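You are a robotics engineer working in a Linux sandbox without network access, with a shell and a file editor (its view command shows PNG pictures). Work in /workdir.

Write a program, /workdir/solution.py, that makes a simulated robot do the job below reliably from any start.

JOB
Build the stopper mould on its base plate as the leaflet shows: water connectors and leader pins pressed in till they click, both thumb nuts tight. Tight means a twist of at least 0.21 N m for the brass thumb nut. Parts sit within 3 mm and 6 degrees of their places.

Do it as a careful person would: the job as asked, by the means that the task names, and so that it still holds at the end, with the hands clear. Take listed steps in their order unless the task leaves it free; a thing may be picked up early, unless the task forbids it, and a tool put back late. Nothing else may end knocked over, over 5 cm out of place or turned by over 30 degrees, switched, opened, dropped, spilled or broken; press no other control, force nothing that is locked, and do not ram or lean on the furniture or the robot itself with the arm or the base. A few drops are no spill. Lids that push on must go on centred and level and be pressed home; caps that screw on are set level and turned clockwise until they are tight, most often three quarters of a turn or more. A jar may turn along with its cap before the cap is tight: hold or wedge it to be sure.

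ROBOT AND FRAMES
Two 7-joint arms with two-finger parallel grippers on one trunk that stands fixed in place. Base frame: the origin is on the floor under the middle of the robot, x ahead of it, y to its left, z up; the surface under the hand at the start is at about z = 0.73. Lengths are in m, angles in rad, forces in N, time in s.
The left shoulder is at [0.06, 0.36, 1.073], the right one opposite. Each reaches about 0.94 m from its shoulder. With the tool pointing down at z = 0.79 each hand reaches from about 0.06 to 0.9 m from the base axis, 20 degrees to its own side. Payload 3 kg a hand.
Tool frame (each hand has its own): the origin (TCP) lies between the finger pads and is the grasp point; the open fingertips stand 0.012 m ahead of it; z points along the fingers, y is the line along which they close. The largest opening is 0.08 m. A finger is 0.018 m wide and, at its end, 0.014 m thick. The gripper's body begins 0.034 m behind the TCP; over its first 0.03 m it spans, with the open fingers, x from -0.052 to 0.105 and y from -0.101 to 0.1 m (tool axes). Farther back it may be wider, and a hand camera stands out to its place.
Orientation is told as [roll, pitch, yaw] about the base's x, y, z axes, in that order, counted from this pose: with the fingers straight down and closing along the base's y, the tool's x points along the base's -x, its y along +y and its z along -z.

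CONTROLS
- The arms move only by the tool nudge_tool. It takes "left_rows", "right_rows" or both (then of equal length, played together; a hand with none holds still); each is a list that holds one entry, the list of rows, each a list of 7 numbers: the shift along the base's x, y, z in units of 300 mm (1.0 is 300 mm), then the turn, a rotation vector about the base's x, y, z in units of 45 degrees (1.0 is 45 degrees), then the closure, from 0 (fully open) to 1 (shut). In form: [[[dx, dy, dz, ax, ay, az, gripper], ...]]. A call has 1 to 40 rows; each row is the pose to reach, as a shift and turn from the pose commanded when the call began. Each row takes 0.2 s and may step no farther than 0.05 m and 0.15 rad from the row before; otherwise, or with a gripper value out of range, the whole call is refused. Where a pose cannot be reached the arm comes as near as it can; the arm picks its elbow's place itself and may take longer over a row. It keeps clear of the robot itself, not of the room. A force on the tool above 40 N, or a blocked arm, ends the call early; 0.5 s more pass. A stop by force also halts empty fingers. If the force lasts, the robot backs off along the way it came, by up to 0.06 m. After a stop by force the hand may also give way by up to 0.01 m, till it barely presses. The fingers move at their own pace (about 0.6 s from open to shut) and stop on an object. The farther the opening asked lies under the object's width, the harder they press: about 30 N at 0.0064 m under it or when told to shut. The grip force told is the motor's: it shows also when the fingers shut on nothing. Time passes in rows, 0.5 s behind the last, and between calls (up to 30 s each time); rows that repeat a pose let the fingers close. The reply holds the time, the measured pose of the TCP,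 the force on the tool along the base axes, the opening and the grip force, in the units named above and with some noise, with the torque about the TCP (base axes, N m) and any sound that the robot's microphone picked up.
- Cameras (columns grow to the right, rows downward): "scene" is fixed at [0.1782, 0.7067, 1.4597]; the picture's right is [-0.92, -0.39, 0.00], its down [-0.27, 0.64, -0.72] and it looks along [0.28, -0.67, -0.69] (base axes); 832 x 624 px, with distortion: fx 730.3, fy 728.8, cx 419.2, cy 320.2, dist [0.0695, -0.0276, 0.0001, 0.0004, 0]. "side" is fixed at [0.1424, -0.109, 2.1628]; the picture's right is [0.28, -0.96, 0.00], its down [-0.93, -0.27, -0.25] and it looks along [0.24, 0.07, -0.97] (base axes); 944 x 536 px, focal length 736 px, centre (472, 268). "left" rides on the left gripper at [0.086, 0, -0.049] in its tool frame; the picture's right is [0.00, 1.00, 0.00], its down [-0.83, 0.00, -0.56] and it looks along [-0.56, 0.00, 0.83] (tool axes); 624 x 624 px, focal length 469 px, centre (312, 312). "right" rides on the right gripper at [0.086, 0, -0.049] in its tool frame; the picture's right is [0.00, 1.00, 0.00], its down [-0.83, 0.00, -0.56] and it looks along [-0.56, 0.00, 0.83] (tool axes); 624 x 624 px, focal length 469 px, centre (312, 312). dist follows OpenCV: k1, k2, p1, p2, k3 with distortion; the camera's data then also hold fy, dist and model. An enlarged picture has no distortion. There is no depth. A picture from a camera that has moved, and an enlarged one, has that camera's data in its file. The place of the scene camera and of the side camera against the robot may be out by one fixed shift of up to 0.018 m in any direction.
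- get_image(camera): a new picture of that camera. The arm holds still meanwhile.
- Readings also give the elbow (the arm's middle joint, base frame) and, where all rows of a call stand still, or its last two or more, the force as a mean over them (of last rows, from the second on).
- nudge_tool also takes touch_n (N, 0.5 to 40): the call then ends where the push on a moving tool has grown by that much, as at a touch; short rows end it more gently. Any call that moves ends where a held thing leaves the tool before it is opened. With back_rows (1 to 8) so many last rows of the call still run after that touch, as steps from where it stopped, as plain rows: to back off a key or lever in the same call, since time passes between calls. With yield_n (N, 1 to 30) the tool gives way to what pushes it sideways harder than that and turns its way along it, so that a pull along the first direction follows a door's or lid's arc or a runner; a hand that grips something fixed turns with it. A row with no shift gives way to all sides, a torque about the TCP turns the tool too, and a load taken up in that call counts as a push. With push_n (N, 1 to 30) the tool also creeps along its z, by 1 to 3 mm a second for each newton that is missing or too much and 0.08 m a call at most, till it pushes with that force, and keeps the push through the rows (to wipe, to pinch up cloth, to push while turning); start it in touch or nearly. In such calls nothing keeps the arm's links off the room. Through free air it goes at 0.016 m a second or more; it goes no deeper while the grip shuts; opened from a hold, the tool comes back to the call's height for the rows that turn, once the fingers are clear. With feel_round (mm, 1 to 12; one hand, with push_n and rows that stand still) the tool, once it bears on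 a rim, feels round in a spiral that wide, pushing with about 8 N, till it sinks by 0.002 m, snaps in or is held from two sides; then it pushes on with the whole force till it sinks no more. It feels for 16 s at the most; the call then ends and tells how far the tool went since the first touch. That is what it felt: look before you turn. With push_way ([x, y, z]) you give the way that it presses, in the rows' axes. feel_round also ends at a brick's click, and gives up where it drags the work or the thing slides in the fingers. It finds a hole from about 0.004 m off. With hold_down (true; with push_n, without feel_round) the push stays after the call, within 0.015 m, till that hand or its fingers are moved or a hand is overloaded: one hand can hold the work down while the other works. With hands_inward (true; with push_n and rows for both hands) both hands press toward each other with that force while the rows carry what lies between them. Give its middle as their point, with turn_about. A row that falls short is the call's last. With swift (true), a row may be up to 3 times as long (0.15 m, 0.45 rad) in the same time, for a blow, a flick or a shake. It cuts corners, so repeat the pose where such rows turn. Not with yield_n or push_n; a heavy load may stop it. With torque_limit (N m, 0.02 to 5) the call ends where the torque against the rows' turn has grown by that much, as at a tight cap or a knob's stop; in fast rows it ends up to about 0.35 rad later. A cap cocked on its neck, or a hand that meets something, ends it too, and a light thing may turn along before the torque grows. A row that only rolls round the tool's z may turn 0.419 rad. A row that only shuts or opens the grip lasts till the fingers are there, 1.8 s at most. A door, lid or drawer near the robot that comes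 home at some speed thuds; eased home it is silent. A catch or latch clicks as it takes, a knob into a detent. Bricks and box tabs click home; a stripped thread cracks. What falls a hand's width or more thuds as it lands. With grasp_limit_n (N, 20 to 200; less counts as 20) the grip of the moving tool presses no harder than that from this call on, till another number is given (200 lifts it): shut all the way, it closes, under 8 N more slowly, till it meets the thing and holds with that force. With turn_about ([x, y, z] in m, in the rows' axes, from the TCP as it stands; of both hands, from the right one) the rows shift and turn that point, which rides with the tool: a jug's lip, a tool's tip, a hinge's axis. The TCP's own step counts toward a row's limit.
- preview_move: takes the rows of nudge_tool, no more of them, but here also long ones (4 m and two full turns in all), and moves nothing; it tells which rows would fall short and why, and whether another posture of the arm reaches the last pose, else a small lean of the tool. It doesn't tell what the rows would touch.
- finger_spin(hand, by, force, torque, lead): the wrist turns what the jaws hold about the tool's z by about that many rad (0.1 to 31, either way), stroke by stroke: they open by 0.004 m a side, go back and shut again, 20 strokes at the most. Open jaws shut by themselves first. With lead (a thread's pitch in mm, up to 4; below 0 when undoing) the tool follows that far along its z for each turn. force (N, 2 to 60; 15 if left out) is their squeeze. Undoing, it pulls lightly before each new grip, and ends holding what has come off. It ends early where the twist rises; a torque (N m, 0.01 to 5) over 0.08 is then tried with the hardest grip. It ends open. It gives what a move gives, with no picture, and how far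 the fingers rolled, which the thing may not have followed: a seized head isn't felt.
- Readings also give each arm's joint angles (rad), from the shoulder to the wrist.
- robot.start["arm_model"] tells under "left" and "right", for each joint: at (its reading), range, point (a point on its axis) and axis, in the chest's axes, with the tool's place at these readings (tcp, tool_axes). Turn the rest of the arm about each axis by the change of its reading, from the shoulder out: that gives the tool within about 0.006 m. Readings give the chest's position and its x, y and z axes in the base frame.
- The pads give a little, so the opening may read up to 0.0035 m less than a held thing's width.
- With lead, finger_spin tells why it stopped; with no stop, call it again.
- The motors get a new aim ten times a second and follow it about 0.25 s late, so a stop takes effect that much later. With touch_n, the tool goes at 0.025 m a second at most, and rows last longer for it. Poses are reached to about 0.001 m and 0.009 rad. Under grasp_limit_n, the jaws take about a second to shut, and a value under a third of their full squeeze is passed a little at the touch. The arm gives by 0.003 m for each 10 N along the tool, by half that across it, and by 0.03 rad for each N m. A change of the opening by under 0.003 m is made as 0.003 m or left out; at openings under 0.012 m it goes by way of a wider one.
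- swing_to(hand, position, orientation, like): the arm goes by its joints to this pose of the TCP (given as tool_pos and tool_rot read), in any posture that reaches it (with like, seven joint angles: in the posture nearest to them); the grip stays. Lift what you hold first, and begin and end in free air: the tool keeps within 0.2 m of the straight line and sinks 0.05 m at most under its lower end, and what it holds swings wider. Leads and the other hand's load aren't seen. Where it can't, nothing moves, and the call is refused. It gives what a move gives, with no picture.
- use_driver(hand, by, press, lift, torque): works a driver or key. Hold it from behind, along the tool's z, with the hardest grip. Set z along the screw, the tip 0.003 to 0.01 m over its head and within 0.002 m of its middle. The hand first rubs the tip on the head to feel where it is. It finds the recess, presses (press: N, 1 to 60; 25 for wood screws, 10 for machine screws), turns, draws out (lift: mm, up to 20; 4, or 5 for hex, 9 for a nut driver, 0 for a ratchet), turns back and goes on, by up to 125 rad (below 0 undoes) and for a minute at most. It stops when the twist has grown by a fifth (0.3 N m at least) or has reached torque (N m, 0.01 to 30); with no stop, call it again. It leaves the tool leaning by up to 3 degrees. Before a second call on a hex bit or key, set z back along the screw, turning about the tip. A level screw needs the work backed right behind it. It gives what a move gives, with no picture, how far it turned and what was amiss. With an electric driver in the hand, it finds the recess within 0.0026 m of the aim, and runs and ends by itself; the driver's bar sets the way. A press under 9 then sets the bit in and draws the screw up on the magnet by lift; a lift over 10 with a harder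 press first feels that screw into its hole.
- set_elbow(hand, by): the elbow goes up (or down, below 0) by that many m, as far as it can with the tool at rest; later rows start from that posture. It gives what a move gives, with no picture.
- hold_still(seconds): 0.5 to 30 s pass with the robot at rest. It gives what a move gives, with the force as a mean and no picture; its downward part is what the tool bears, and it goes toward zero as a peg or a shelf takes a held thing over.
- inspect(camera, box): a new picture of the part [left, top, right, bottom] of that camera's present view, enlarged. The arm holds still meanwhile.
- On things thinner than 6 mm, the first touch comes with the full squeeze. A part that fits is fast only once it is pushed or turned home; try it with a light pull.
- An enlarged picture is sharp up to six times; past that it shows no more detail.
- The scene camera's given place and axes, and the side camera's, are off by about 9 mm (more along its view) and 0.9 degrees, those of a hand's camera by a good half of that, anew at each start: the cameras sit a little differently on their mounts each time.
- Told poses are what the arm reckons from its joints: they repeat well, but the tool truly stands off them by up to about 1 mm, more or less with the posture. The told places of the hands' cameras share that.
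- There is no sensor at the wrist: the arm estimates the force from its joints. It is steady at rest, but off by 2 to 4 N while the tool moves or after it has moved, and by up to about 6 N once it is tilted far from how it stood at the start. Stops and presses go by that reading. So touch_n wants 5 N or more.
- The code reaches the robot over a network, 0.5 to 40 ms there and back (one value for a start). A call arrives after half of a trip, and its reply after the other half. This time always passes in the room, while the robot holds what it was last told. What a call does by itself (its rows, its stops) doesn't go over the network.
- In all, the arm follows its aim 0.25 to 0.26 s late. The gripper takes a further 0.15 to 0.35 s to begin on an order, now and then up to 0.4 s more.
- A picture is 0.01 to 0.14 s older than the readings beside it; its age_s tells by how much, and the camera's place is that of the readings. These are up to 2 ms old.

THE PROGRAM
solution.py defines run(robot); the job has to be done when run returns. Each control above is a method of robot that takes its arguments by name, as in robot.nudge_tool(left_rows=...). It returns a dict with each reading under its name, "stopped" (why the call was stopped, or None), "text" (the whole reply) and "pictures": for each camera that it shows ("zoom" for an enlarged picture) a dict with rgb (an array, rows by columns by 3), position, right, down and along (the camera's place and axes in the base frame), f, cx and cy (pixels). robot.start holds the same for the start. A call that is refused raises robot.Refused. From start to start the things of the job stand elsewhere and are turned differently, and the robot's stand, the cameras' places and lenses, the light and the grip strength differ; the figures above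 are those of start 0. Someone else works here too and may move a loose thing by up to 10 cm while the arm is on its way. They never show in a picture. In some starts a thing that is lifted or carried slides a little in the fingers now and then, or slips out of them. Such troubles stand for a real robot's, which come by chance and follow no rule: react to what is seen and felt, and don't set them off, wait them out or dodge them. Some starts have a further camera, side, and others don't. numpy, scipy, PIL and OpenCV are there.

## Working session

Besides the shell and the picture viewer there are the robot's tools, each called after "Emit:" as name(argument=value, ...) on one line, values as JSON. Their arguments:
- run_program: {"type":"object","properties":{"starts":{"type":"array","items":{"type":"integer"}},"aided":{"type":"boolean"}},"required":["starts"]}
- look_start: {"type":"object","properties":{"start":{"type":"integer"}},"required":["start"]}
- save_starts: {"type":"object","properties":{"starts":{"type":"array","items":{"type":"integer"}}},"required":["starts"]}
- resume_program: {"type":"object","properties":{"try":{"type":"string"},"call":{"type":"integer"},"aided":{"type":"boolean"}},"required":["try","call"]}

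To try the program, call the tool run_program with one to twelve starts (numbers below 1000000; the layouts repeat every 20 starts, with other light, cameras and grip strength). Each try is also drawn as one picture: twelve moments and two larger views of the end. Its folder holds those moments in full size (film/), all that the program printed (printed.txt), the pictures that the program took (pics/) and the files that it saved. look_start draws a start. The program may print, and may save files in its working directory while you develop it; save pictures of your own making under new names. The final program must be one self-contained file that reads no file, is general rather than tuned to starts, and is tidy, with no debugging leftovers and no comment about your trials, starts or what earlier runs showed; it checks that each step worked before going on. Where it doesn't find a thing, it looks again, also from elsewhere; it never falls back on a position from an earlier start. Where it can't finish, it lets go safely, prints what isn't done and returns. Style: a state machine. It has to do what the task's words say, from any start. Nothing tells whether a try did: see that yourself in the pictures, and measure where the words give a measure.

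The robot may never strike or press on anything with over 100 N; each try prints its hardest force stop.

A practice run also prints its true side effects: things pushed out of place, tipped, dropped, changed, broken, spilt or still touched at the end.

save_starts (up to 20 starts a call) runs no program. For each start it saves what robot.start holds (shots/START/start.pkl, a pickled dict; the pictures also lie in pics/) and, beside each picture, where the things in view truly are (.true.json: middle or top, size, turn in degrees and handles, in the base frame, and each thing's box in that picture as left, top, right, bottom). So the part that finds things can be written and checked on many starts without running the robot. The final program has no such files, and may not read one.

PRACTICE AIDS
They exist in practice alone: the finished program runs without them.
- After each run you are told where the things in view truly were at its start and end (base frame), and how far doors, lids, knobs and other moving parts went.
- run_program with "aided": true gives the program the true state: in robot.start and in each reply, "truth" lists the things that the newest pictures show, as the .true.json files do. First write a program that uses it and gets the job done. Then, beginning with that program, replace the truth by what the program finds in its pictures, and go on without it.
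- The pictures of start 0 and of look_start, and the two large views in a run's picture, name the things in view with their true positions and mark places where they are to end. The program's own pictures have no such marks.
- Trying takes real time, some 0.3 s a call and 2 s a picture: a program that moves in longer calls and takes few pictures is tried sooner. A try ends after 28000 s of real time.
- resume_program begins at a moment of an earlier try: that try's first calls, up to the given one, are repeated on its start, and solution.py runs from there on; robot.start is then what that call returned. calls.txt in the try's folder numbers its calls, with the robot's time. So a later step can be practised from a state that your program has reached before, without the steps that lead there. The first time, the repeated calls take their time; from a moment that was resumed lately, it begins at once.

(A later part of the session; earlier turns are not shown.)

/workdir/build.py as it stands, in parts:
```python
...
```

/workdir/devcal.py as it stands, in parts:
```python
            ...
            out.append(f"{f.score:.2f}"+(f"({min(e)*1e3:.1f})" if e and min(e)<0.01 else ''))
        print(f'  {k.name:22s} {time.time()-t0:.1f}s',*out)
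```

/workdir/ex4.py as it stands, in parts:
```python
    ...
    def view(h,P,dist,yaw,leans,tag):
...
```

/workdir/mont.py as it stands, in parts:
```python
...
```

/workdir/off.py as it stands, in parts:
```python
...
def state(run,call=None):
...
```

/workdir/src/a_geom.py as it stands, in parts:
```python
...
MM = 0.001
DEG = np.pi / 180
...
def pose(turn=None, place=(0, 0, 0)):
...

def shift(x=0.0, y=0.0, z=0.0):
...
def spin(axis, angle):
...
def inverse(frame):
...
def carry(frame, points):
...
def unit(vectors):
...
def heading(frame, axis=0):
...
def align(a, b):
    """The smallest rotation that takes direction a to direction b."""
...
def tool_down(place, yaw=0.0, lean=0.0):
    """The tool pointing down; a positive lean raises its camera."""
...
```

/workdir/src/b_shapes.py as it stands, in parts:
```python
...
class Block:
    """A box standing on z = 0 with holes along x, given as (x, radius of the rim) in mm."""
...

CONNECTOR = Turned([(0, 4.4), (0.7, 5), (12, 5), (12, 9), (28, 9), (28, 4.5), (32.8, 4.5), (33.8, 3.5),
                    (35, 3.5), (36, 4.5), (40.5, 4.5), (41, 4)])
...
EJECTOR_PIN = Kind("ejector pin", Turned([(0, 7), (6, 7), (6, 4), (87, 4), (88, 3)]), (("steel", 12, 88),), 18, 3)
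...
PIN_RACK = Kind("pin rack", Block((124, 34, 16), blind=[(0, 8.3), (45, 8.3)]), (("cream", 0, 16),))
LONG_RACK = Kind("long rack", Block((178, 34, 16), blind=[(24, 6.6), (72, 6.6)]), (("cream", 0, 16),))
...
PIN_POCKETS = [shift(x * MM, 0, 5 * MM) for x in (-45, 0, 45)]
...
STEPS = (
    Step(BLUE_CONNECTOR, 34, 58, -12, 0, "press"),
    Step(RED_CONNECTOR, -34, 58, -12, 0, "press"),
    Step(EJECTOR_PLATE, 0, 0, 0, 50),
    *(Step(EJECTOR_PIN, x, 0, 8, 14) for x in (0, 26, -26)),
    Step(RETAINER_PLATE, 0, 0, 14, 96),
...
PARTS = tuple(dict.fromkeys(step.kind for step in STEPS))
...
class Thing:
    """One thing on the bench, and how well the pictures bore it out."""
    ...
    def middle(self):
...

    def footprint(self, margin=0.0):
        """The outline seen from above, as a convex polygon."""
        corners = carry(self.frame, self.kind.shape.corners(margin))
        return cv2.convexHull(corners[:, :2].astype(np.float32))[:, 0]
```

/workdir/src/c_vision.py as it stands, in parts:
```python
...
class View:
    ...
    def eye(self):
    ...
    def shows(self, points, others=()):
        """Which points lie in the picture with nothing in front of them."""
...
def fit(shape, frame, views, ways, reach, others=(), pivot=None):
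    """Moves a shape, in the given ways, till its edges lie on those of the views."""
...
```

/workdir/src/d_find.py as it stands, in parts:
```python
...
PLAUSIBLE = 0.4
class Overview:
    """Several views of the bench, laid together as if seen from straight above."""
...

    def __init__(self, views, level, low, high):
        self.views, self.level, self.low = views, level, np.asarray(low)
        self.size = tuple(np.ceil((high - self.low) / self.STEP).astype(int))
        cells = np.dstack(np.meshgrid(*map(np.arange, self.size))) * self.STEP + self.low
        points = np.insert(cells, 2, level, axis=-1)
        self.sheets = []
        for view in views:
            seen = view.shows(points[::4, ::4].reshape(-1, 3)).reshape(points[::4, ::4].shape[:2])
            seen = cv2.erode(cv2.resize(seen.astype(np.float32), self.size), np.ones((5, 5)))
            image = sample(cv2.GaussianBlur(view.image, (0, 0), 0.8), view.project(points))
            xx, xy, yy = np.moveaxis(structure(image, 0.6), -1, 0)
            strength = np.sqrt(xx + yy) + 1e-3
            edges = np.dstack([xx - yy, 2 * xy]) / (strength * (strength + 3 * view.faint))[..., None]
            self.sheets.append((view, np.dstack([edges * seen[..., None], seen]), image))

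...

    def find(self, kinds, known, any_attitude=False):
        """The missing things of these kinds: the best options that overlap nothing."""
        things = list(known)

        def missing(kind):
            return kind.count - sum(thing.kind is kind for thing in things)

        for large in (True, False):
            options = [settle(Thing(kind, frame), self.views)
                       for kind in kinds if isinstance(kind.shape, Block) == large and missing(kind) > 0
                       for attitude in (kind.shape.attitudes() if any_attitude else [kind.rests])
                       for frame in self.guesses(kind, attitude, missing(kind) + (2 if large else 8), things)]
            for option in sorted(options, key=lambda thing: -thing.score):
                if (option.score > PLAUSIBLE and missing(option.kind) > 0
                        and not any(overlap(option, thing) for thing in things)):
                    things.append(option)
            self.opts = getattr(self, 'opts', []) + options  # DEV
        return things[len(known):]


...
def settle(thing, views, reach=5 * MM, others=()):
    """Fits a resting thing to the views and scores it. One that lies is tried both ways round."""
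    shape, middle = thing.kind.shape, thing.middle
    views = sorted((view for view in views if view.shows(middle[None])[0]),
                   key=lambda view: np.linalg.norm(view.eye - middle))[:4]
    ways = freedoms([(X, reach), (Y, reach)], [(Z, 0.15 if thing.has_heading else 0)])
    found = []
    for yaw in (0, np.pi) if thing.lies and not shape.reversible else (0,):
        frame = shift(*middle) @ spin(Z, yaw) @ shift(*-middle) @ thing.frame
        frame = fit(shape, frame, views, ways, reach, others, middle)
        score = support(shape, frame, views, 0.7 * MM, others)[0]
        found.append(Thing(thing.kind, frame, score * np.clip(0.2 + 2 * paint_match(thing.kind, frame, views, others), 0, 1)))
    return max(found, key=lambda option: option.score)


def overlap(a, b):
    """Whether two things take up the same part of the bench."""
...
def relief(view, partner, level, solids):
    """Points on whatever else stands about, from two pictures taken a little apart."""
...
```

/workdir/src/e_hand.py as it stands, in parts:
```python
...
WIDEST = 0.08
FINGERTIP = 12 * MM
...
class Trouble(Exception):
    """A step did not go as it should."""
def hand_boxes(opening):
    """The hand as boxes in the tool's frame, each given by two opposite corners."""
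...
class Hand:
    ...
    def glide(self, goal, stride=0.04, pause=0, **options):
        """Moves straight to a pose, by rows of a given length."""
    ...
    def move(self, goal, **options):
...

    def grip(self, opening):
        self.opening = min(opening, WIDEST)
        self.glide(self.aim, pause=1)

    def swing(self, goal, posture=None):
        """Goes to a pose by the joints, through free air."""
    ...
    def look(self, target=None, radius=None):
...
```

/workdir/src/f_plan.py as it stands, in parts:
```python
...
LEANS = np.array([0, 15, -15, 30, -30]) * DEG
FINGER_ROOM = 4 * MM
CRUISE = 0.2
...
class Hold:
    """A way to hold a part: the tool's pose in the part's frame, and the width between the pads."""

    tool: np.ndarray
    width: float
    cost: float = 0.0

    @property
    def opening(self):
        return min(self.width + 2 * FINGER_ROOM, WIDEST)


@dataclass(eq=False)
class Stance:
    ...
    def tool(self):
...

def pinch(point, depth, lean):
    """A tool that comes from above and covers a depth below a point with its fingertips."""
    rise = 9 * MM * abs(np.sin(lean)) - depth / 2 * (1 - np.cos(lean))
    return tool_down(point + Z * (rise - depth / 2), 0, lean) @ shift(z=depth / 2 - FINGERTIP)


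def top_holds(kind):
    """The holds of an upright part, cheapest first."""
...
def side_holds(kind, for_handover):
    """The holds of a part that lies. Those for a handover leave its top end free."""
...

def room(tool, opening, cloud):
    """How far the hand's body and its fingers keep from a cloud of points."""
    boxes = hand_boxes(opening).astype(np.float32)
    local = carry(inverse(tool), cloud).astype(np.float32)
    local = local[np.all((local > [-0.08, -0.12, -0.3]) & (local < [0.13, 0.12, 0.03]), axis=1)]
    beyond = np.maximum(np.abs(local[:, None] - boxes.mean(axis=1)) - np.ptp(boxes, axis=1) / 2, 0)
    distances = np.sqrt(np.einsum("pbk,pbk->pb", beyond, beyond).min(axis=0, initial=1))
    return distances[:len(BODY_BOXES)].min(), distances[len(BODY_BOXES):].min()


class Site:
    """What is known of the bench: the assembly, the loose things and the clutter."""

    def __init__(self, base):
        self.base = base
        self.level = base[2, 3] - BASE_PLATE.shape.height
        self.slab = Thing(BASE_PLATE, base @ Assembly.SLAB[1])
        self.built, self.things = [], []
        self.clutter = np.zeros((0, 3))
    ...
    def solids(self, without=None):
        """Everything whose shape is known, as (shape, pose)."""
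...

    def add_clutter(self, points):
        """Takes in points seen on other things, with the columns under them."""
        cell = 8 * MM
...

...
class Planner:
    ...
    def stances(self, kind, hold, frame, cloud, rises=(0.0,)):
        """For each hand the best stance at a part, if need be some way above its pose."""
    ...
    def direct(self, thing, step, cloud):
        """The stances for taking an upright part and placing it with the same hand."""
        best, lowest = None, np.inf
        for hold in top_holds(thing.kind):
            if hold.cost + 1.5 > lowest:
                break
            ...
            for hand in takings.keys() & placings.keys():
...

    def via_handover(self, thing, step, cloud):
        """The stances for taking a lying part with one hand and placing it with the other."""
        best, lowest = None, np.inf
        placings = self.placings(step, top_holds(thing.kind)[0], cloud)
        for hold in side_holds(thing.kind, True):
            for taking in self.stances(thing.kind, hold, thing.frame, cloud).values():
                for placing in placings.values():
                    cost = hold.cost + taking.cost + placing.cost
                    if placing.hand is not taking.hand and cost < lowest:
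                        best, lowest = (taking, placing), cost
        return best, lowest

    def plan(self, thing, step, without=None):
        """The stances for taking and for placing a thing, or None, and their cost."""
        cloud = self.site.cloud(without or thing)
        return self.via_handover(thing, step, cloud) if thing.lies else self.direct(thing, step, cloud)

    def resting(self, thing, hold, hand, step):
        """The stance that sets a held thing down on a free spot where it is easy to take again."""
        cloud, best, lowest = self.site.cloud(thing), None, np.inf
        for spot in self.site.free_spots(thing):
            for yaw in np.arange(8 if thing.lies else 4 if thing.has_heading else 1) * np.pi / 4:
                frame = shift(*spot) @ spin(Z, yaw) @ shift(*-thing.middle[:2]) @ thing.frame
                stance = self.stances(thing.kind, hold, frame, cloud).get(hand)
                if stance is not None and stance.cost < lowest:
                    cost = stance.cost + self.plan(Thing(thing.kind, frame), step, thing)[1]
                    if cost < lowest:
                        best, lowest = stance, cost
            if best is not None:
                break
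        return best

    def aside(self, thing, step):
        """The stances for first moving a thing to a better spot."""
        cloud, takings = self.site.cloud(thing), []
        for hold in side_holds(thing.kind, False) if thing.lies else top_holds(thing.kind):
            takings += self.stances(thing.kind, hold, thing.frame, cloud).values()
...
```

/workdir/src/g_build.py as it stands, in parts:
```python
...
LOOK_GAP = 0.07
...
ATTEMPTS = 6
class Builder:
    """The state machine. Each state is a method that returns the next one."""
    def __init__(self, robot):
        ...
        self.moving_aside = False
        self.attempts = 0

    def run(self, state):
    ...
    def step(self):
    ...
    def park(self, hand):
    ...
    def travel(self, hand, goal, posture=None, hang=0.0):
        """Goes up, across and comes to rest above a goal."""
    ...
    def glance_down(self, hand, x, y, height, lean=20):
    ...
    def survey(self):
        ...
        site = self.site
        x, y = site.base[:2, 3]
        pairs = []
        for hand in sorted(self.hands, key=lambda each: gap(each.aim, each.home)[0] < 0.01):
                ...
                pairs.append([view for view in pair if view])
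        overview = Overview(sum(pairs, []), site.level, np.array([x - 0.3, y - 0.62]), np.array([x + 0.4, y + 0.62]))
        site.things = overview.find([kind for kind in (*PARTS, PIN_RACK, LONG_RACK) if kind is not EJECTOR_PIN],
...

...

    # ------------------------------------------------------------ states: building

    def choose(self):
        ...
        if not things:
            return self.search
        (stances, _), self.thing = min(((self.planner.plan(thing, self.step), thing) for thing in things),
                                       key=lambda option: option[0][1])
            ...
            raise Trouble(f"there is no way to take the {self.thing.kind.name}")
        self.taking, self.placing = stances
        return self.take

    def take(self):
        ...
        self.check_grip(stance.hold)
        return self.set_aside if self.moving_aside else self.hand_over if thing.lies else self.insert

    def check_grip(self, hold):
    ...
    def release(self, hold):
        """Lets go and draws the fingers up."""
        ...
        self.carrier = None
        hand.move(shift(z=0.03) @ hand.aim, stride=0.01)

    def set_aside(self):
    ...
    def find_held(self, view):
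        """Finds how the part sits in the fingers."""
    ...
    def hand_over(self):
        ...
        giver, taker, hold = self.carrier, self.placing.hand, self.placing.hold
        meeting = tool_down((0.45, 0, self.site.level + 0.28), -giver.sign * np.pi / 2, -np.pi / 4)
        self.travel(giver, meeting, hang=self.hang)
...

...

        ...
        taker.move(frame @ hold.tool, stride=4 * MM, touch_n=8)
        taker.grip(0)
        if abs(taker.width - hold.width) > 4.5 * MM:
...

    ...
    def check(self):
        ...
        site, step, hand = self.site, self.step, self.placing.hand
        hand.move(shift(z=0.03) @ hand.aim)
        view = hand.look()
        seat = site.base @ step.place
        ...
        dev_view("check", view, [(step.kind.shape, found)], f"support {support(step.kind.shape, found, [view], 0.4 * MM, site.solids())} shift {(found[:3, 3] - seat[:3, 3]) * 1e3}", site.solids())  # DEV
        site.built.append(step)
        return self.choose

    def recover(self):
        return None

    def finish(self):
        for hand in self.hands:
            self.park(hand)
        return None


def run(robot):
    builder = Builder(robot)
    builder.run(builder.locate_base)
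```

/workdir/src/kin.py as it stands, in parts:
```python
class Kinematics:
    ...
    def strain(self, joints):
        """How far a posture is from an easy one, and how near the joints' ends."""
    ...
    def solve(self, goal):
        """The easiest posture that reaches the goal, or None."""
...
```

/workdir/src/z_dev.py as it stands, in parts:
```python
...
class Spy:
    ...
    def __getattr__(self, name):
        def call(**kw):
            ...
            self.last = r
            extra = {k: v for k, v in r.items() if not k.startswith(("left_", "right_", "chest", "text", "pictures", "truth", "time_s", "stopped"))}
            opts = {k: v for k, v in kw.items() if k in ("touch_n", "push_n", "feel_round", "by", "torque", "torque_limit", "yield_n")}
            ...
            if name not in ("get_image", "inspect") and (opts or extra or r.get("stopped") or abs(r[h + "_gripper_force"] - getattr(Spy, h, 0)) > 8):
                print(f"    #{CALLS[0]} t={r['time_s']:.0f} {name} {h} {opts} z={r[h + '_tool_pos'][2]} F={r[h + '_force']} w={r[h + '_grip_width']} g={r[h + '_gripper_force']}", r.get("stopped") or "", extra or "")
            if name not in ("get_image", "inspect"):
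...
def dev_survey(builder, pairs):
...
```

Emit:
run_program(starts=[3])

```text
start 3: the program ran to its end; ended at 136 s after 88 calls; force stops 0; side effects: none; picture: runs/009_start3/film.png
truly, at the start (base frame, m): black ejector plate middle [0.384, 0.329, 0.737], turned -92.0 degrees; red retainer plate middle [0.481, 0.297, 0.735], turned 105.0 degrees; silver core plate middle [0.576, 0.347, 0.739], turned -86.0 degrees; blue clamp plate middle [0.736, 0.406, 0.735], turned -93.0 degrees; ejector pin middle [0.64, -0.117, 0.779], turned -90.0 degrees; copper core middle [0.402, -0.049, 0.747], turned -162.0 degrees; ejector pin middle [0.64, -0.162, 0.779], turned -90.0 degrees; copper core middle [0.678, -0.232, 0.747], turned 46.0 degrees; ejector pin middle [0.64, -0.207, 0.779], turned -90.0 degrees; copper core middle [0.413, -0.124, 0.747], turned -166.0 degrees; yellow return spring middle [0.617, 0.165, 0.742], turned 94.0 degrees; green riser block middle [0.445, 0.456, 0.755], turned -108.0 degrees; yellow return spring middle [0.379, 0.004, 0.742], turned -170.0 degrees; green riser block middle [0.374, 0.127, 0.755], turned 6.0 degrees; black leader pin middle [0.362, -0.342, 0.738], turned -175.0 degrees; brass thumb nut middle [0.662, 0.065, 0.744], turned -167.0 degrees
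truly, at the end (base frame, m): black ejector plate middle [0.384, 0.329, 0.737], turned -92.0 degrees; red retainer plate middle [0.481, 0.297, 0.735], turned 105.0 degrees; silver core plate middle [0.576, 0.347, 0.739], turned -86.0 degrees; blue clamp plate middle [0.736, 0.406, 0.735], turned -93.0 degrees; ejector pin middle [0.64, -0.117, 0.779], turned -90.0 degrees; copper core middle [0.402, -0.049, 0.747], turned -162.0 degrees; ejector pin middle [0.64, -0.162, 0.779], turned -90.0 degrees; copper core middle [0.678, -0.232, 0.747], turned 46.0 degrees; ejector pin middle [0.64, -0.207, 0.779], turned -90.0 degrees; copper core middle [0.413, -0.124, 0.747], turned -166.0 degrees; yellow return spring middle [0.617, 0.165, 0.742], turned 94.0 degrees; green riser block middle [0.445, 0.456, 0.755], turned -108.0 degrees; yellow return spring middle [0.379, 0.004, 0.742], turned -170.0 degrees; green riser block middle [0.374, 0.127, 0.755], turned 6.0 degrees; black leader pin middle [0.362, -0.342, 0.738], turned -175.0 degrees; brass thumb nut middle [0.662, 0.065, 0.744], turned -167.0 degrees
": [5.934, -1.047]}
  - #69 hand_over
    #70 t=105 nudge_tool right {} z=0.9284 F=[-1.9, 0.4, 1.1] w=0.0166 g=29.4  {"right joints allow a turn about the tool's z of": [5.411, -0.524]}
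    #73 t=113 nudge_tool left {} z=1.0412 F=[-2.3, -2.8, 2.4] w=0.0213 g=0.1  {"left joints allow a turn about the tool's z of": [1.396, -4.189]}
    #74 held: score 0.61 shift [ 0.51 -0.21 -0.86] turn [0.02 0.08 0.05]
    #75 t=114 nudge_tool left {} z=1.0342 F=[-1.2, -1.9, 1.8] w=0.0213 g=0.0  {"left joints allow a turn about the tool's z of": [1.396, -4.189]}
    #76 t=116 nudge_tool left {'touch_n': 8} z=1.0168 F=[-3.8, -0.7, 2.8] w=0.0213 g=0.0  {"left joints allow a turn about the tool's z of": [1.396, -4.189]}
    #77 t=117 nudge_tool left {} z=1.0165 F=[-5.9, -1.3, 2.6] w=0.0079 g=28.7  {"left joints allow a turn about the tool's z of": [1.396, -4.189]}
    #78 t=118 nudge_tool right {} z=1.0086 F=[-0.2, -2.1, 2.3] w=0.0297 g=0.0  {"right joints allow a turn about the tool's z of": [3.84, -1.571]}
    #79 t=120 nudge_tool right {} z=1.0936 F=[-0.8, -2.2, 1.5] w=0.0297 g=0.1  {"right joints allow a turn about the tool's z of": [3.84, -1.92]}
  - #79 insert
    #82 t=126 nudge_tool left {} z=0.7998 F=[-1.5, -1.8, 0.6] w=0.0079 g=28.9  {"left joints allow a turn about the tool's z of": [3.142, -4.189]}
    #83 held: score 0.79 shift [-1.42  0.65  1.07] turn [ 0.06 -0.09 -0.  ]
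    #83 base: support (np.float64(0.8560685815873496), 264) shift [ 0.29  0.35 -0.16]
    #84 t=127 nudge_tool left {} z=0.7932 F=[-0.8, -0.8, 0.2] w=0.0079 g=29.1  {"left joints allow a turn about the tool's z of": [3.142, -4.189]}
    #85 t=129 nudge_tool left {'touch_n': 10} z=0.7793 F=[-0.5, -2.1, 0.7] w=0.0079 g=29.3 stopped in row 10 (left hand): the force on the tool changed by as much as was asked; the commanded pose now lies on the row's line, as far along as the tool got {"left joints allow a turn about the tool's z of": [3.142, -4.189]}
short 4.3
  - #85 press
    #86 t=132 nudge_tool left {'push_n': 28} z=0.7744 F=[-12.0, 0.7, 27.3] w=0.0079 g=29.0  {"left joints allow a turn about the tool's z of": [3.142, -4.189], 'heard': 'snap'}
    #87 t=134 nudge_tool left {} z=0.7744 F=[-2.4, -2.9, -0.7] w=0.0169 g=0.0  {"left joints allow a turn about the tool's z of": [3.142, -4.189]}
    #88 t=136 nudge_tool left {} z=0.7924 F=[-1.9, -3.1, -0.9] w=0.0169 g=0.1  {"left joints allow a turn about the tool's z of": [3.142, -4.189]}
press: the left hand was held up (out of reach)
  - #88 recover
```

```bash
cd /workdir && sed -i 's/if not k.startswith(("left_", "right_", "chest", "text", "pictures", "truth", "time_s", "stopped"))}/if not k.startswith(("left_", "right_", "chest", "text", "pictures", "truth", "time_s", "stopped")) and "joints allow" not in k}/; s/r.get("stopped") or "", extra or "")/(r.get("stopped") or "").split("hand): ")[-1][:60], extra or "")/' src/z_dev.py; grep -v "^    #.*nudge" runs/009_start3/printed.txt | head -12; python3 mont.py v/m1.png 4 480 runs/009_start3/dev_0*.jpg
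```

```text
  - #0 locate_base
  - #28 survey
base [510.63  59.85 744.87] 90.10690350080772 clutter 7851
lr:0.91 rb:0.91 bcp:0.91 scp:0.90 rb:0.88 pr:0.88 rrp:0.88 bep:0.85 cc:0.89 rs:0.86 rs:0.85 tn:0.83 cc:0.83 cc:0.80 tn:0.77 bc:0.77 lp:0.65 lp:0.61 rc:0.61 ep:0.00 ep:0.00 ep:0.00
== #61 take 0 blue connector right>left aside=False
    #65 take: score 0.91 moved [0.09 0.15 0.  ] turn 0.1
  - #69 hand_over
    #74 held: score 0.61 shift [ 0.51 -0.21 -0.86] turn [0.02 0.08 0.05]
  - #79 insert
    #83 held: score 0.79 shift [-1.42  0.65  1.07] turn [ 0.06 -0.09 -0.  ]
    #83 base: support (np.float64(0.8560685815873496), 264) shift [ 0.29  0.35 -0.16]
short 4.3
```

View /workdir/v/m1.png

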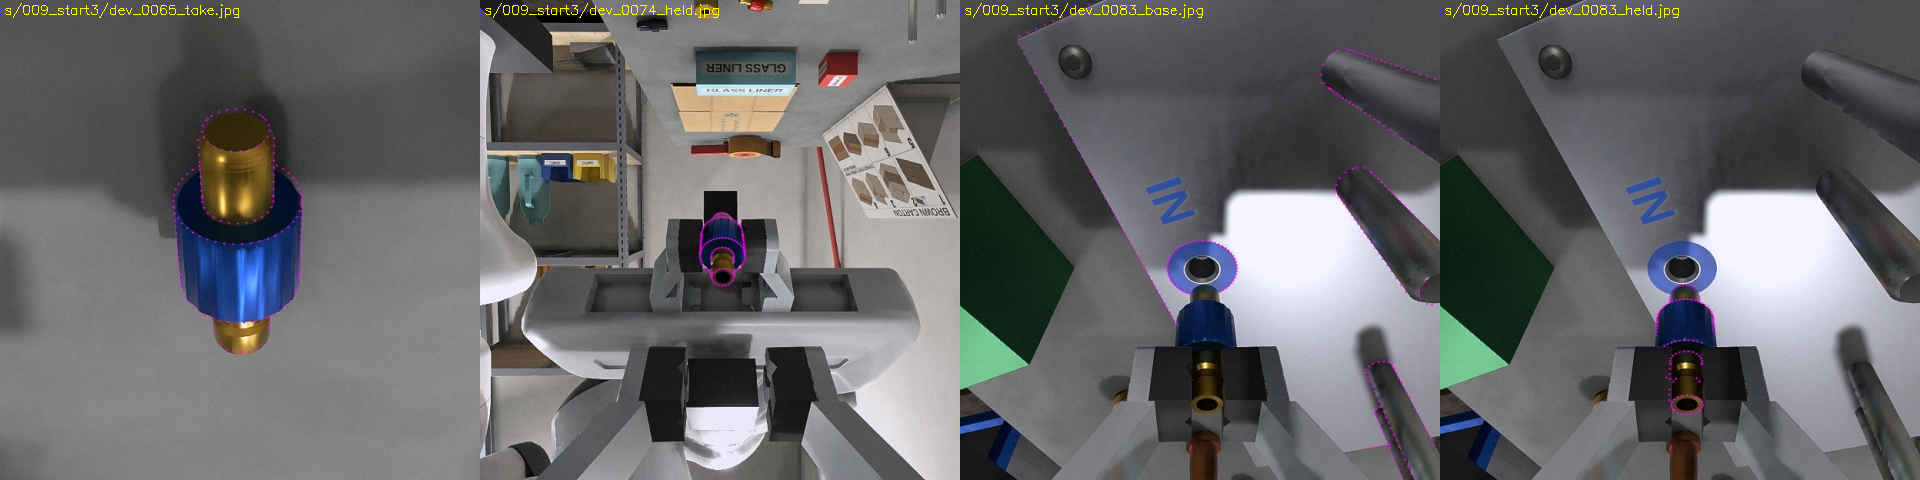

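```bash
cd /workdir && python3 - <<'E'
s=open('src/e_hand.py').read()
s=s.replace('''    def grip(self, opening):''','''    def back_off(self, way):
        """Draws away from a contact, during which the commanded pose may have run ahead of the tool."""
        self.glide(shift(*way) @ self.aim, stride=0.01)
        self.aim = self.tool

    def grip(self, opening):''')
open('src/e_hand.py','w').write(s)
s=open('src/g_build.py').read()
s=s.replace("        hand.move(shift(z=0.03) @ hand.aim, stride=0.01)\n","        hand.back_off(Z * LOOK_GAP)\n").replace("        hand.move(shift(z=0.03) @ hand.aim)\n        view","        view")
open('src/g_build.py','w').write(s)
s=open('src/b_shapes.py').read()
s=s.replace("[(0, 4.4), (0.7, 5), (12, 5)","[(0, 3.9), (1.1, 5), (12, 5)")
open('src/b_shapes.py','w').write(s)
E
python3 build.py dev resume=runs/009_start3/state_0079_insert.pkl
```

```text
1633 lines
```

Emit:
resume_program(try="009_start3", call=79)

```text
start 3: the program ran to its end; ended at 151 s after 18 calls; force stops 0; side effects: none; picture: runs/010_start3/film.png
truly, at the start (base frame, m): black ejector plate middle [0.384, 0.329, 0.737], turned -92.0 degrees; red retainer plate middle [0.481, 0.297, 0.735], turned 105.0 degrees; silver core plate middle [0.576, 0.347, 0.739], turned -86.0 degrees; blue clamp plate middle [0.736, 0.406, 0.735], turned -93.0 degrees; ejector pin middle [0.64, -0.117, 0.779], turned -90.0 degrees; copper core middle [0.402, -0.049, 0.747], turned -162.0 degrees; ejector pin middle [0.64, -0.162, 0.779], turned -90.0 degrees; copper core middle [0.678, -0.232, 0.747], turned 46.0 degrees; ejector pin middle [0.64, -0.207, 0.779], turned -90.0 degrees; copper core middle [0.413, -0.124, 0.747], turned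 -166.0 degrees; yellow return spring middle [0.617, 0.165, 0.742], turned 94.0 degrees; green riser block middle [0.445, 0.456, 0.755], turned -108.0 degrees; yellow return spring middle [0.379, 0.004, 0.742], turned -170.0 degrees; green riser block middle [0.374, 0.127, 0.755], turned 6.0 degrees; black leader pin middle [0.362, -0.342, 0.738], turned -175.0 degrees; brass thumb nut middle [0.662, 0.065, 0.744], turned -167.0 degrees
truly, at the end (base frame, m): black ejector plate middle [0.384, 0.329, 0.737], turned -92.0 degrees; red retainer plate middle [0.481, 0.297, 0.735], turned 105.0 degrees; silver core plate middle [0.576, 0.347, 0.739], turned -86.0 degrees; blue clamp plate middle [0.736, 0.406, 0.735], turned -93.0 degrees; ejector pin middle [0.64, -0.117, 0.779], turned -90.0 degrees; copper core middle [0.402, -0.049, 0.747], turned -162.0 degrees; ejector pin middle [0.64, -0.162, 0.779], turned -90.0 degrees; copper core middle [0.678, -0.232, 0.747], turned 46.0 degrees; ejector pin middle [0.64, -0.207, 0.779], turned -90.0 degrees; copper core middle [0.413, -0.124, 0.747], turned -166.0 degrees; yellow return spring middle [0.617, 0.165, 0.742], turned 94.0 degrees; green riser block middle [0.445, 0.456, 0.755], turned -108.0 degrees; yellow return spring middle [0.379, 0.004, 0.742], turned -170.0 degrees; green riser block middle [0.374, 0.127, 0.755], turned 6.0 degrees; black leader pin middle [0.362, -0.342, 0.738], turned -175.0 degrees; brass thumb nut middle [0.662, 0.065, 0.744], turned -167.0 degrees
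  - #79 insert
    #81 t=125 swing_to left {} z=0.9515 F=[0.1, -1.5, -0.1] w=0.0079 g=28.8  
    #83 held: score 0.72 shift [-1.52  0.43  0.8 ] turn [ 0.04 -0.73 -0.  ]
    #83 base: support (np.float64(0.8774653560638099), 262) shift [0.25 0.46 0.02]
    #85 t=130 nudge_tool left {'touch_n': 10} z=0.7792 F=[-0.5, -2.1, 0.4] w=0.0079 g=28.8 the force on the tool changed by as much as was asked; the c 
short 4.3
  - #85 press
    #86 t=133 nudge_tool left {'push_n': 28} z=0.7742 F=[-10.4, 1.0, 26.9] w=0.0079 g=29.4  {'heard': 'snap'}
    #87 t=135 nudge_tool left {} z=0.7743 F=[-1.5, -2.2, 0.9] w=0.0169 g=0.0  
  - #88 check
    #89 check: support (np.float64(0.9073850300107652), 108) shift [-0.28 -0.59 -1.44]
== #89 take 1 red connector right>left aside=False
    #94 take: score 0.92 moved [-0.24  0.1   0.  ] turn 0.5
    #96 t=150 nudge_tool right {'touch_n': 8} z=0.7429 F=[-0.5, 1.2, 1.7] w=0.0256 g=0.0  
    #97 t=151 nudge_tool right {} z=0.7428 F=[-0.7, 1.3, 1.7] w=0.0 g=22.5  
take: the fingers do not hold the red connector as they should
  - #97 recover
```

```bash
cd /workdir && python3 mont.py v/m1.png 4 480 runs/010_start3/dev_0089_check.jpg runs/010_start3/dev_0094_take.jpg $(ls runs/010_start3/film/* | tail -2); ls runs/010_start3/film/; tail -5 runs/010_start3/calls.txt
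```

```text
00_0s.png
01_13s.png
02_26s.png
03_32s.png
04_45s.png
05_58s.png
06_91s.png
07_101s.png
08_116s.png
09_123s.png
10_138s.png
11_151s.png
93 146.1 s nudge_tool
94 146.1 s inspect
95 146.9 s nudge_tool
96 150.0 s nudge_tool
97 151.3 s nudge_tool
```

View /workdir/v/m1.png

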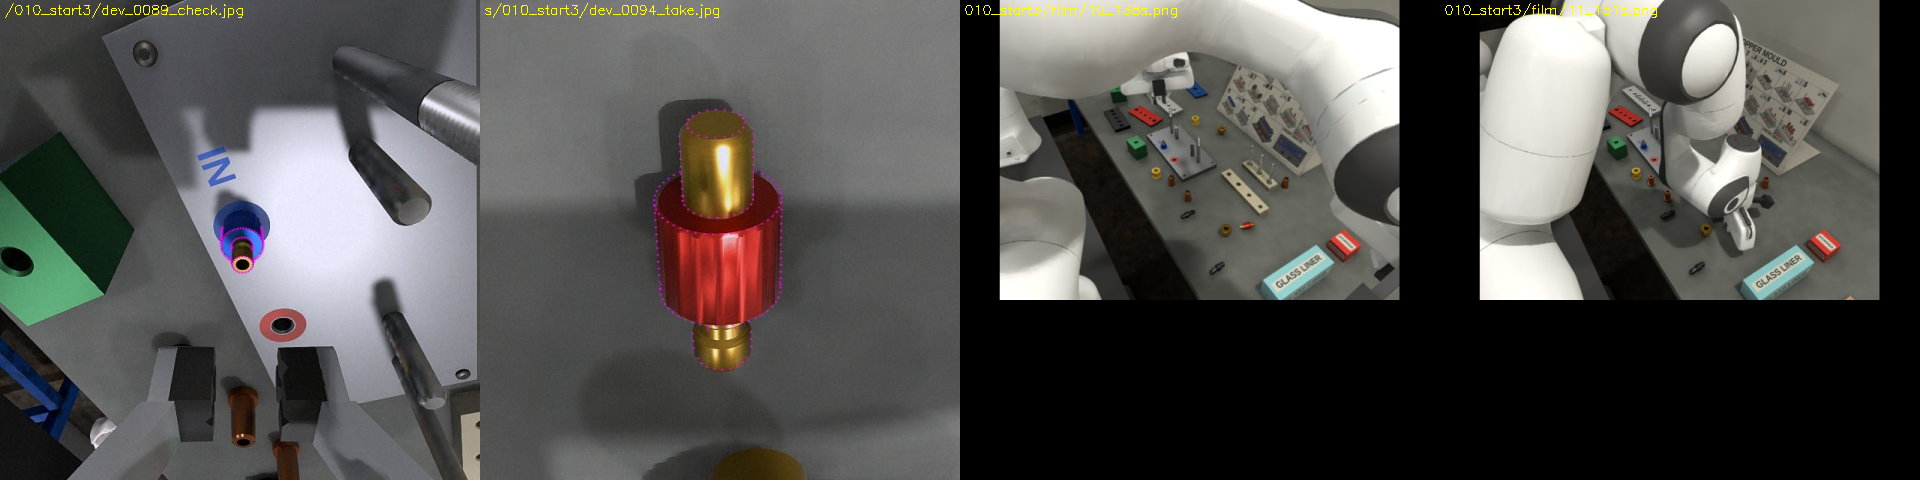

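```bash
cd /workdir && python3 - <<'E'
s=open('src/f_plan.py').read()
a=s.index("def pinch("); b=s.index("def room(")
s=s[:a]+'''def holds(thing, for_handover=False):
    """The ways to take a resting thing from above, cheapest first. Those for a handover leave its top free."""
    shape, frame, grip = thing.kind.shape, thing.frame, thing.kind.grip * MM
    surface = shape.surface()
    heights = carry(frame, surface)[:, 2]
    if thing.lies:
        centre = carry(frame, Z * (shape.height - grip - FINGERTIP if for_handover else shape.height / 2))
        depth = min(FINGERTIP, centre[2] - heights.min() - 1.5 * MM)
        yaw, leans = heading(frame, 2), LEANS[:3]
        ways = [(0, 0)] if for_handover else [(0, 0), (180, 0), *itertools.product((90, -90), (0, 4, -4))]
    else:
        centre, depth = np.r_[thing.middle[:2], heights.max() - grip / 2], grip / 2
        yaw, leans = heading(frame), LEANS
        ways = [(0, 0)] if isinstance(shape, Turned) else [
            (turn, x) for turn, half in zip((0, 90), shape.half) for x in (0, 12, -12, 25, -25, 40, -40)
            if abs(x) * MM < 0.65 * half]
    found = []
    for (turn, x), lean in itertools.product(ways, leans):
        rise = 9 * MM * abs(np.sin(lean)) - depth * (1 - np.cos(lean))
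        tool = (inverse(frame) @ shift(*centre) @ spin(Z, yaw + turn * DEG)
                @ tool_down((x * MM, 0, rise), 0, lean) @ shift(z=depth - FINGERTIP))
        between = carry(inverse(tool), surface)
        width = np.ptp(between[(np.abs(between[:, 0]) < 9 * MM) & (between[:, 2] < FINGERTIP), 1])
        if width < WIDEST - 2 * FINGER_ROOM:
            found.append(Hold(tool, width, abs(lean) / (12 * DEG) + abs(x) / 12 + (thing.lies and turn % 180 != 0)))
    return sorted(found, key=lambda hold: hold.cost)


def twins(kind, frame):
    """The poses in which a resting part would look the same."""
    thing = Thing(kind, frame)
    if thing.lies:
        return [frame, thing.turned(np.pi)] if kind.shape.reversible else [frame]
    count = 2 if isinstance(kind.shape, Block) else 18
    return [frame @ spin(Z, 2 * np.pi * i / count) for i in range(count)]


'''+s[b:]
s=s.replace("for hold in top_holds(thing.kind):","for hold in holds(thing):")
s=s.replace("for hold in side_holds(thing.kind, False) if thing.lies else top_holds(thing.kind):","for hold in holds(thing):")
a=s.index("    def via_handover"); b=s.index("    def plan(")
s=s[:a]+'''    def via_handover(self, thing, step, cloud):
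        """The stances for taking a part with one hand and placing it with the other."""
        best, lowest, placings = None, np.inf, {}
        upright = [hold for hold in holds(Thing(thing.kind, pose())) if hold.tool[2, 2] < -0.999]
        for hold in holds(thing, True):
            if hold.cost + 1.5 > lowest:
                break
            for taking in self.stances(thing.kind, hold, thing.frame, cloud).values():
                other = next((other for other in upright if meeting_turn(thing.kind, hold, other) is not None), None)
                if other is not None and other not in placings:
                    placings[other] = self.placings(step, other, cloud)
                for placing in placings.get(other, {}).values():
                    cost = 1 + hold.cost + other.cost + taking.cost + placing.cost
                    if placing.hand is not taking.hand and cost < lowest:
                        best, lowest = (taking, placing), cost
        return best, lowest

    def meeting(self, giver, giving, taker, taking):
        """The pose of a part at which two hands hold it with ease; their tools are given in its frame."""
        apart = unit(giving[:3, 2] - taking[:3, 2])
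        options = []
        for roll in np.arange(12) * np.pi / 6:
            frame = (shift(0.45, 0, self.site.level + 0.28) @ spin(Y, roll)
                     @ pose(align(apart, -giver.sign * Y)) @ shift(*-giving[:3, 3]))
            tools = frame @ giving, frame @ taking
            postures = [hand.arm.solve(tool) if tool[2, 2] < 0.1 else None for hand, tool in zip((giver, taker), tools)]
            if all(posture is not None for posture in postures):
                options.append((giver.arm.strain(postures[0]) + taker.arm.strain(postures[1]), frame))
        if not options:
            raise Trouble("the hands cannot meet")
        return min(options, key=lambda option: option[0])[1]

'''+s[b:]
s=s.replace("return self.via_handover(thing, step, cloud) if thing.lies else self.direct(thing, step, cloud)","return self.direct(thing, step, cloud) if thing.stands else self.via_handover(thing, step, cloud)")
s=s.replace('''class Site:''','''def meeting_turn(kind, giving, taking):
    """The turn about a part's axis that gives a second hand's hold most room beside the first, or None."""
    giver = np.vstack([Block((high - low) / MM).surface() + (low + high) / 2 - Z * abs(high - low) / 2
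                       for low, high in np.sort(hand_boxes(giving.width), axis=1)])
    giver = carry(giving.tool, giver)
    turns = [spin(Z, angle * DEG) for angle in range(0, 360, 180 if isinstance(kind.shape, Block) else 90)]
    rooms = np.array([room(turn @ taking.tool, taking.opening, giver) for turn in turns])
    merits = np.where((rooms > [6 * MM, MM]).all(axis=1), rooms[:, 0], 0)
    return turns[merits.argmax()] if merits.any() else None


class Site:''')
s=s.replace('''    def add_clutter(self''','''    def missing(self):
        """The kinds of which fewer are known than there are."""
        known = [each.kind for each in (*self.built, *self.things)]
        return [kind for kind in (*PARTS, PIN_RACK, LONG_RACK) if known.count(kind) < kind.count]

    def update(self, views, any_attitude):
        """Forgets the things that the views no longer bear out, and looks for the missing ones."""
        for thing in list(self.things):
            others = self.solids(thing)
            corners = carry(thing.frame, thing.kind.shape.corners(0))
            clear = [view for view in views if view.shows(corners, others).mean() > 0.7]
            if clear:
                self.things.remove(thing)
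                seen = settle(thing, clear, 4 * MM, others)
                self.things += [seen] if seen.score > PLAUSIBLE else []
        placed = [self.slab] + [Thing(step.kind, self.base @ step.place) for step in self.built]
        overview = Overview(views, self.level)
        for attitudes in (False, True)[:1 + any_attitude]:
            kinds = [kind for kind in self.missing() if attitudes or kind is not EJECTOR_PIN]
            self.things += overview.find(kinds, placed + self.things, attitudes)
            for rack, pocket in itertools.product([thing for thing in self.things if thing.kind is PIN_RACK], PIN_POCKETS):
                pin = Thing(EJECTOR_PIN, rack.frame @ pocket)
                if EJECTOR_PIN in self.missing() and not any(
                        thing.kind is EJECTOR_PIN and overlap(pin, thing) for thing in self.things):
                    pin = settle(pin, views, 2 * MM, [(rack.kind.shape, rack.frame)])
                    self.things += [pin] if pin.score > PLAUSIBLE else []

    def add_clutter(self''')
open('src/f_plan.py','w').write(s)

s=open('src/b_shapes.py').read()
s=s.replace('''    @property
    def has_heading''','''    @property
    def stands(self):
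        return self.frame[2, 2] >= 0.7

    @property
    def has_heading''').replace('''    def footprint(self''','''    def turned(self, yaw):
        """Its pose after a turn about the vertical through its middle."""
        return shift(*self.middle) @ spin(Z, yaw) @ shift(*-self.middle) @ self.frame

    def footprint(self''')
open('src/b_shapes.py','w').write(s)

s=open('src/d_find.py').read()
s=s.replace('''        frame = shift(*middle) @ spin(Z, yaw) @ shift(*-middle) @ thing.frame
        frame = fit(shape, frame, views''','''        frame = fit(shape, thing.turned(yaw), views''')
s=s.replace('''    def __init__(self, views, level, low, high):
        self.views, self.level, self.low = views, level, np.asarray(low)
        self.size = tuple(np.ceil((high - self.low) / self.STEP).astype(int))
''','''    def __init__(self, views, level):
        eyes = np.array([view.eye[:2] for view in views])
        self.views, self.level, self.low = views, level, eyes.min(axis=0) - [0.15, 0.22]
        self.size = tuple(np.ceil((eyes.max(axis=0) + [0.3, 0.22] - self.low) / self.STEP).astype(int))
''')
s=s.replace("for attitude in (kind.shape.attitudes() if any_attitude else [kind.rests])","for attitude in kind.shape.attitudes() if (attitude != kind.rests) == upset or kind is EJECTOR_PIN").replace("def find(self, kinds, known, any_attitude=False):","def find(self, kinds, known, upset):")
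open('src/d_find.py','w').write(s)

s=open('src/g_build.py').read()
a=s.index("        overview = Overview(sum"); b=s.index("    # ------------------------------------------------------------ states: building")
s=s[:a]+'''        site.update(sum(pairs, []), any_attitude=self.surveys > 0)
        if self.surveys == 0:
            site.area = cv2.convexHull(np.vstack([thing.footprint() for thing in (site.slab, *site.things)]))[:, 0]
            for pair in pairs:
                if len(pair) == 2:
                    site.add_clutter(relief(*pair, site.level, site.solids()))
        self.surveys += 1
        dev_survey(self, pairs)  # DEV
        return self.survey if site.missing() and self.surveys == 1 else self.choose

    def search(self):
        """Looks again around the place where something went amiss."""
        site = self.site
        x, y = self.last_seen[:2]
        hand = self.hands[int(y < site.base[1, 3])]
        self.park(self.other(hand))
        self.rise(hand, site.level + CRUISE + 0.03)
        views = [self.glance_down(hand, x + dx, y + dy, site.level + 0.34) for dx, dy in ((-0.1, -0.05), (-0.04, 0.05))]
        if any(views):
            site.update([view for view in views if view], any_attitude=True)
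        dev_survey(self, views)  # DEV
        return self.survey if self.step.kind in site.missing() else self.choose

'''+s[b:]
s=s.replace('''        x, y = site.base[:2, 3]
        pairs = []''','''        x, y = site.base[:2, 3] + 0.06 * min(self.surveys, 1) * np.array([np.cos(self.surveys), np.sin(2 * self.surveys)])
        pairs = []''')
s=s.replace("        self.attempts = 0\n","        self.last_seen = None\n        self.attempts = self.surveys = 0\n",1)
s=s.replace("            return self.search\n        (stances","            raise Trouble(f\"no {self.step.kind.name} is to be seen\")\n        (stances")
s=s.replace("        self.taking, self.placing = stances\n","        self.taking, self.placing = stances\n        self.last_seen = self.thing.middle\n")
s=s.replace("self.set_aside if self.moving_aside else self.hand_over if thing.lies else self.insert","self.set_aside if self.moving_aside else self.insert if thing.stands else self.hand_over")
a=s.index("        meeting = tool_down("); b=s.index("        taker.grip(0)")
s=s[:a]+'''        turn = meeting_turn(self.thing.kind, self.taking.hold, hold)
        meeting = self.planner.meeting(giver, inverse(self.held), taker, turn @ hold.tool)
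        self.travel(giver, meeting @ inverse(self.held), hang=self.hang)
        self.last_seen = giver.tool[:3, 3]
        self.check_grip(self.taking.hold)
        taker.opening = hold.opening + 4 * MM
        taker.swing(meeting @ turn @ hold.tool @ shift(z=-0.15))
        taker.move(taker.aim @ shift(z=0.1))
        frame = self.find_held(taker.look()) @ turn
        taker.move(frame @ hold.tool @ shift(z=-0.035))
        taker.move(frame @ hold.tool, stride=4 * MM, touch_n=8)
'''+s[b:]
a=s.index("    def recover(self):"); b=s.index("    def finish(self):")
s=s[:a]+'''    def recover(self):
        """Frees the hands after a trouble and has another look."""
        self.attempts += 1
        if self.attempts > ATTEMPTS:
            return None
        if self.site is None:
            return self.locate_base
        if self.carrier is not None:
            if self.carrier.width > 2 * MM:
                return None
            self.release(self.taking.hold)
        return self.search

'''+s[b:]
s=s.replace("        site.built.append(step)\n","        site.built.append(step)\n        self.attempts = 0\n")
open('src/g_build.py','w').write(s)
E
python3 - <<'E'
exec(open('/workdir/off.py').read())
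b=state('010_start3',89); b.surveys=1; b.last_seen=None
import io
for k in PARTS:
    for name,f in k.shape.attitudes().items():
        t=Thing(k,shift(0.55,-0.4,b.site.level)@f)
        if name=='upright': continue
        b.site.things=[]; b.site.clutter=np.zeros((0,3)); step=[s for s in STEPS if s.kind is k][0]; b.site.built=list(STEPS[:STEPS.index(step)])
        t0=time.time(); st,c=b.planner.plan(t,step)
        if st is None: print(k.name,name,'NONE'); continue
        turn=meeting_turn(k,st[0].hold,st[1].hold)
        try: m=b.planner.meeting(st[0].hand,st[0].hold.tool,st[1].hand,turn@st[1].hold.tool)
        except Trouble as e: print(k.name,name,e); continue
        print(k.name,name,f'{c:.1f}',round(st[0].hold.width*1e3),round(st[1].hold.width*1e3),round(heading(turn)/DEG),(m@st[0].hold.tool)[:3,2],(m@turn@st[1].hold.tool)[:3,2],f'{time.time()-t0:.1f}s')
E
cat > /tmp/x.py <<'E'

Builder.surveys = 1
Builder.last_seen = np.array([0.52, -0.3, 0.74])
E
python3 build.py dev resume=runs/010_start3/state_0097_recover.pkl extra=/tmp/x.py
```

```text
blue connector inverted 1.7 18 9 0 [0. 1. 0.] [-0. -1. -0.] 0.6s
blue connector lying 1.8 18 9 180 [-0.5   0.71 -0.5 ] [-0.5  -0.71 -0.5 ] 0.3s
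red connector inverted 1.7 18 9 0 [0. 1. 0.] [-0. -1. -0.] 0.6s
red connector lying 1.8 18 9 180 [-0.5   0.71 -0.5 ] [-0.5  -0.71 -0.5 ] 0.3s
black ejector plate inverted 9.2 56 56 180 [ 0.  1. -0.] [-0. -1.  0.] 2.4s
ejector pin inverted 1.5 14 8 0 [0. 1. 0.] [-0. -1. -0.] 0.7s
ejector pin lying 1.6 8 8 180 [-0.48  0.72 -0.5 ] [-0.48 -0.72 -0.5 ] 0.3s
return spring lying 4.6 25 25 180 [-0.5   0.71 -0.5 ] [-0.5  -0.71 -0.5 ] 0.4s
riser block lying 5.5 56 56 180 [-0.5   0.71 -0.5 ] [-0.5  -0.71 -0.5 ] 0.4s
riser block sideways 5.6 40 40 0 [-0.61  0.71 -0.35] [-0.61 -0.71 -0.35] 0.5s
silver core plate inverted 5.1 56 56 180 [ 0.  1. -0.] [-0. -1.  0.] 1.5s
leader pin inverted 1.6 16 12 0 [0. 1. 0.] [-0. -1. -0.] 0.6s
leader pin lying 1.6 16 12 180 [-0.5   0.71 -0.5 ] [-0.5  -0.71 -0.5 ] 0.3s
copper core inverted 1.6 22 16 0 [0. 1. 0.] [-0. -1. -0.] 0.6s
copper core lying 1.6 22 16 0 [-0.44  0.75 -0.5 ] [-0.44 -0.75 -0.5 ] 0.3s
thumb nut inverted 1.6 18 28 0 [0. 1. 0.] [-0. -1. -0.] 0.6s
thumb nut lying 1.6 28 28 180 [-0.5   0.71 -0.5 ] [-0.5  -0.71 -0.5 ] 0.3s
1709 lines
```

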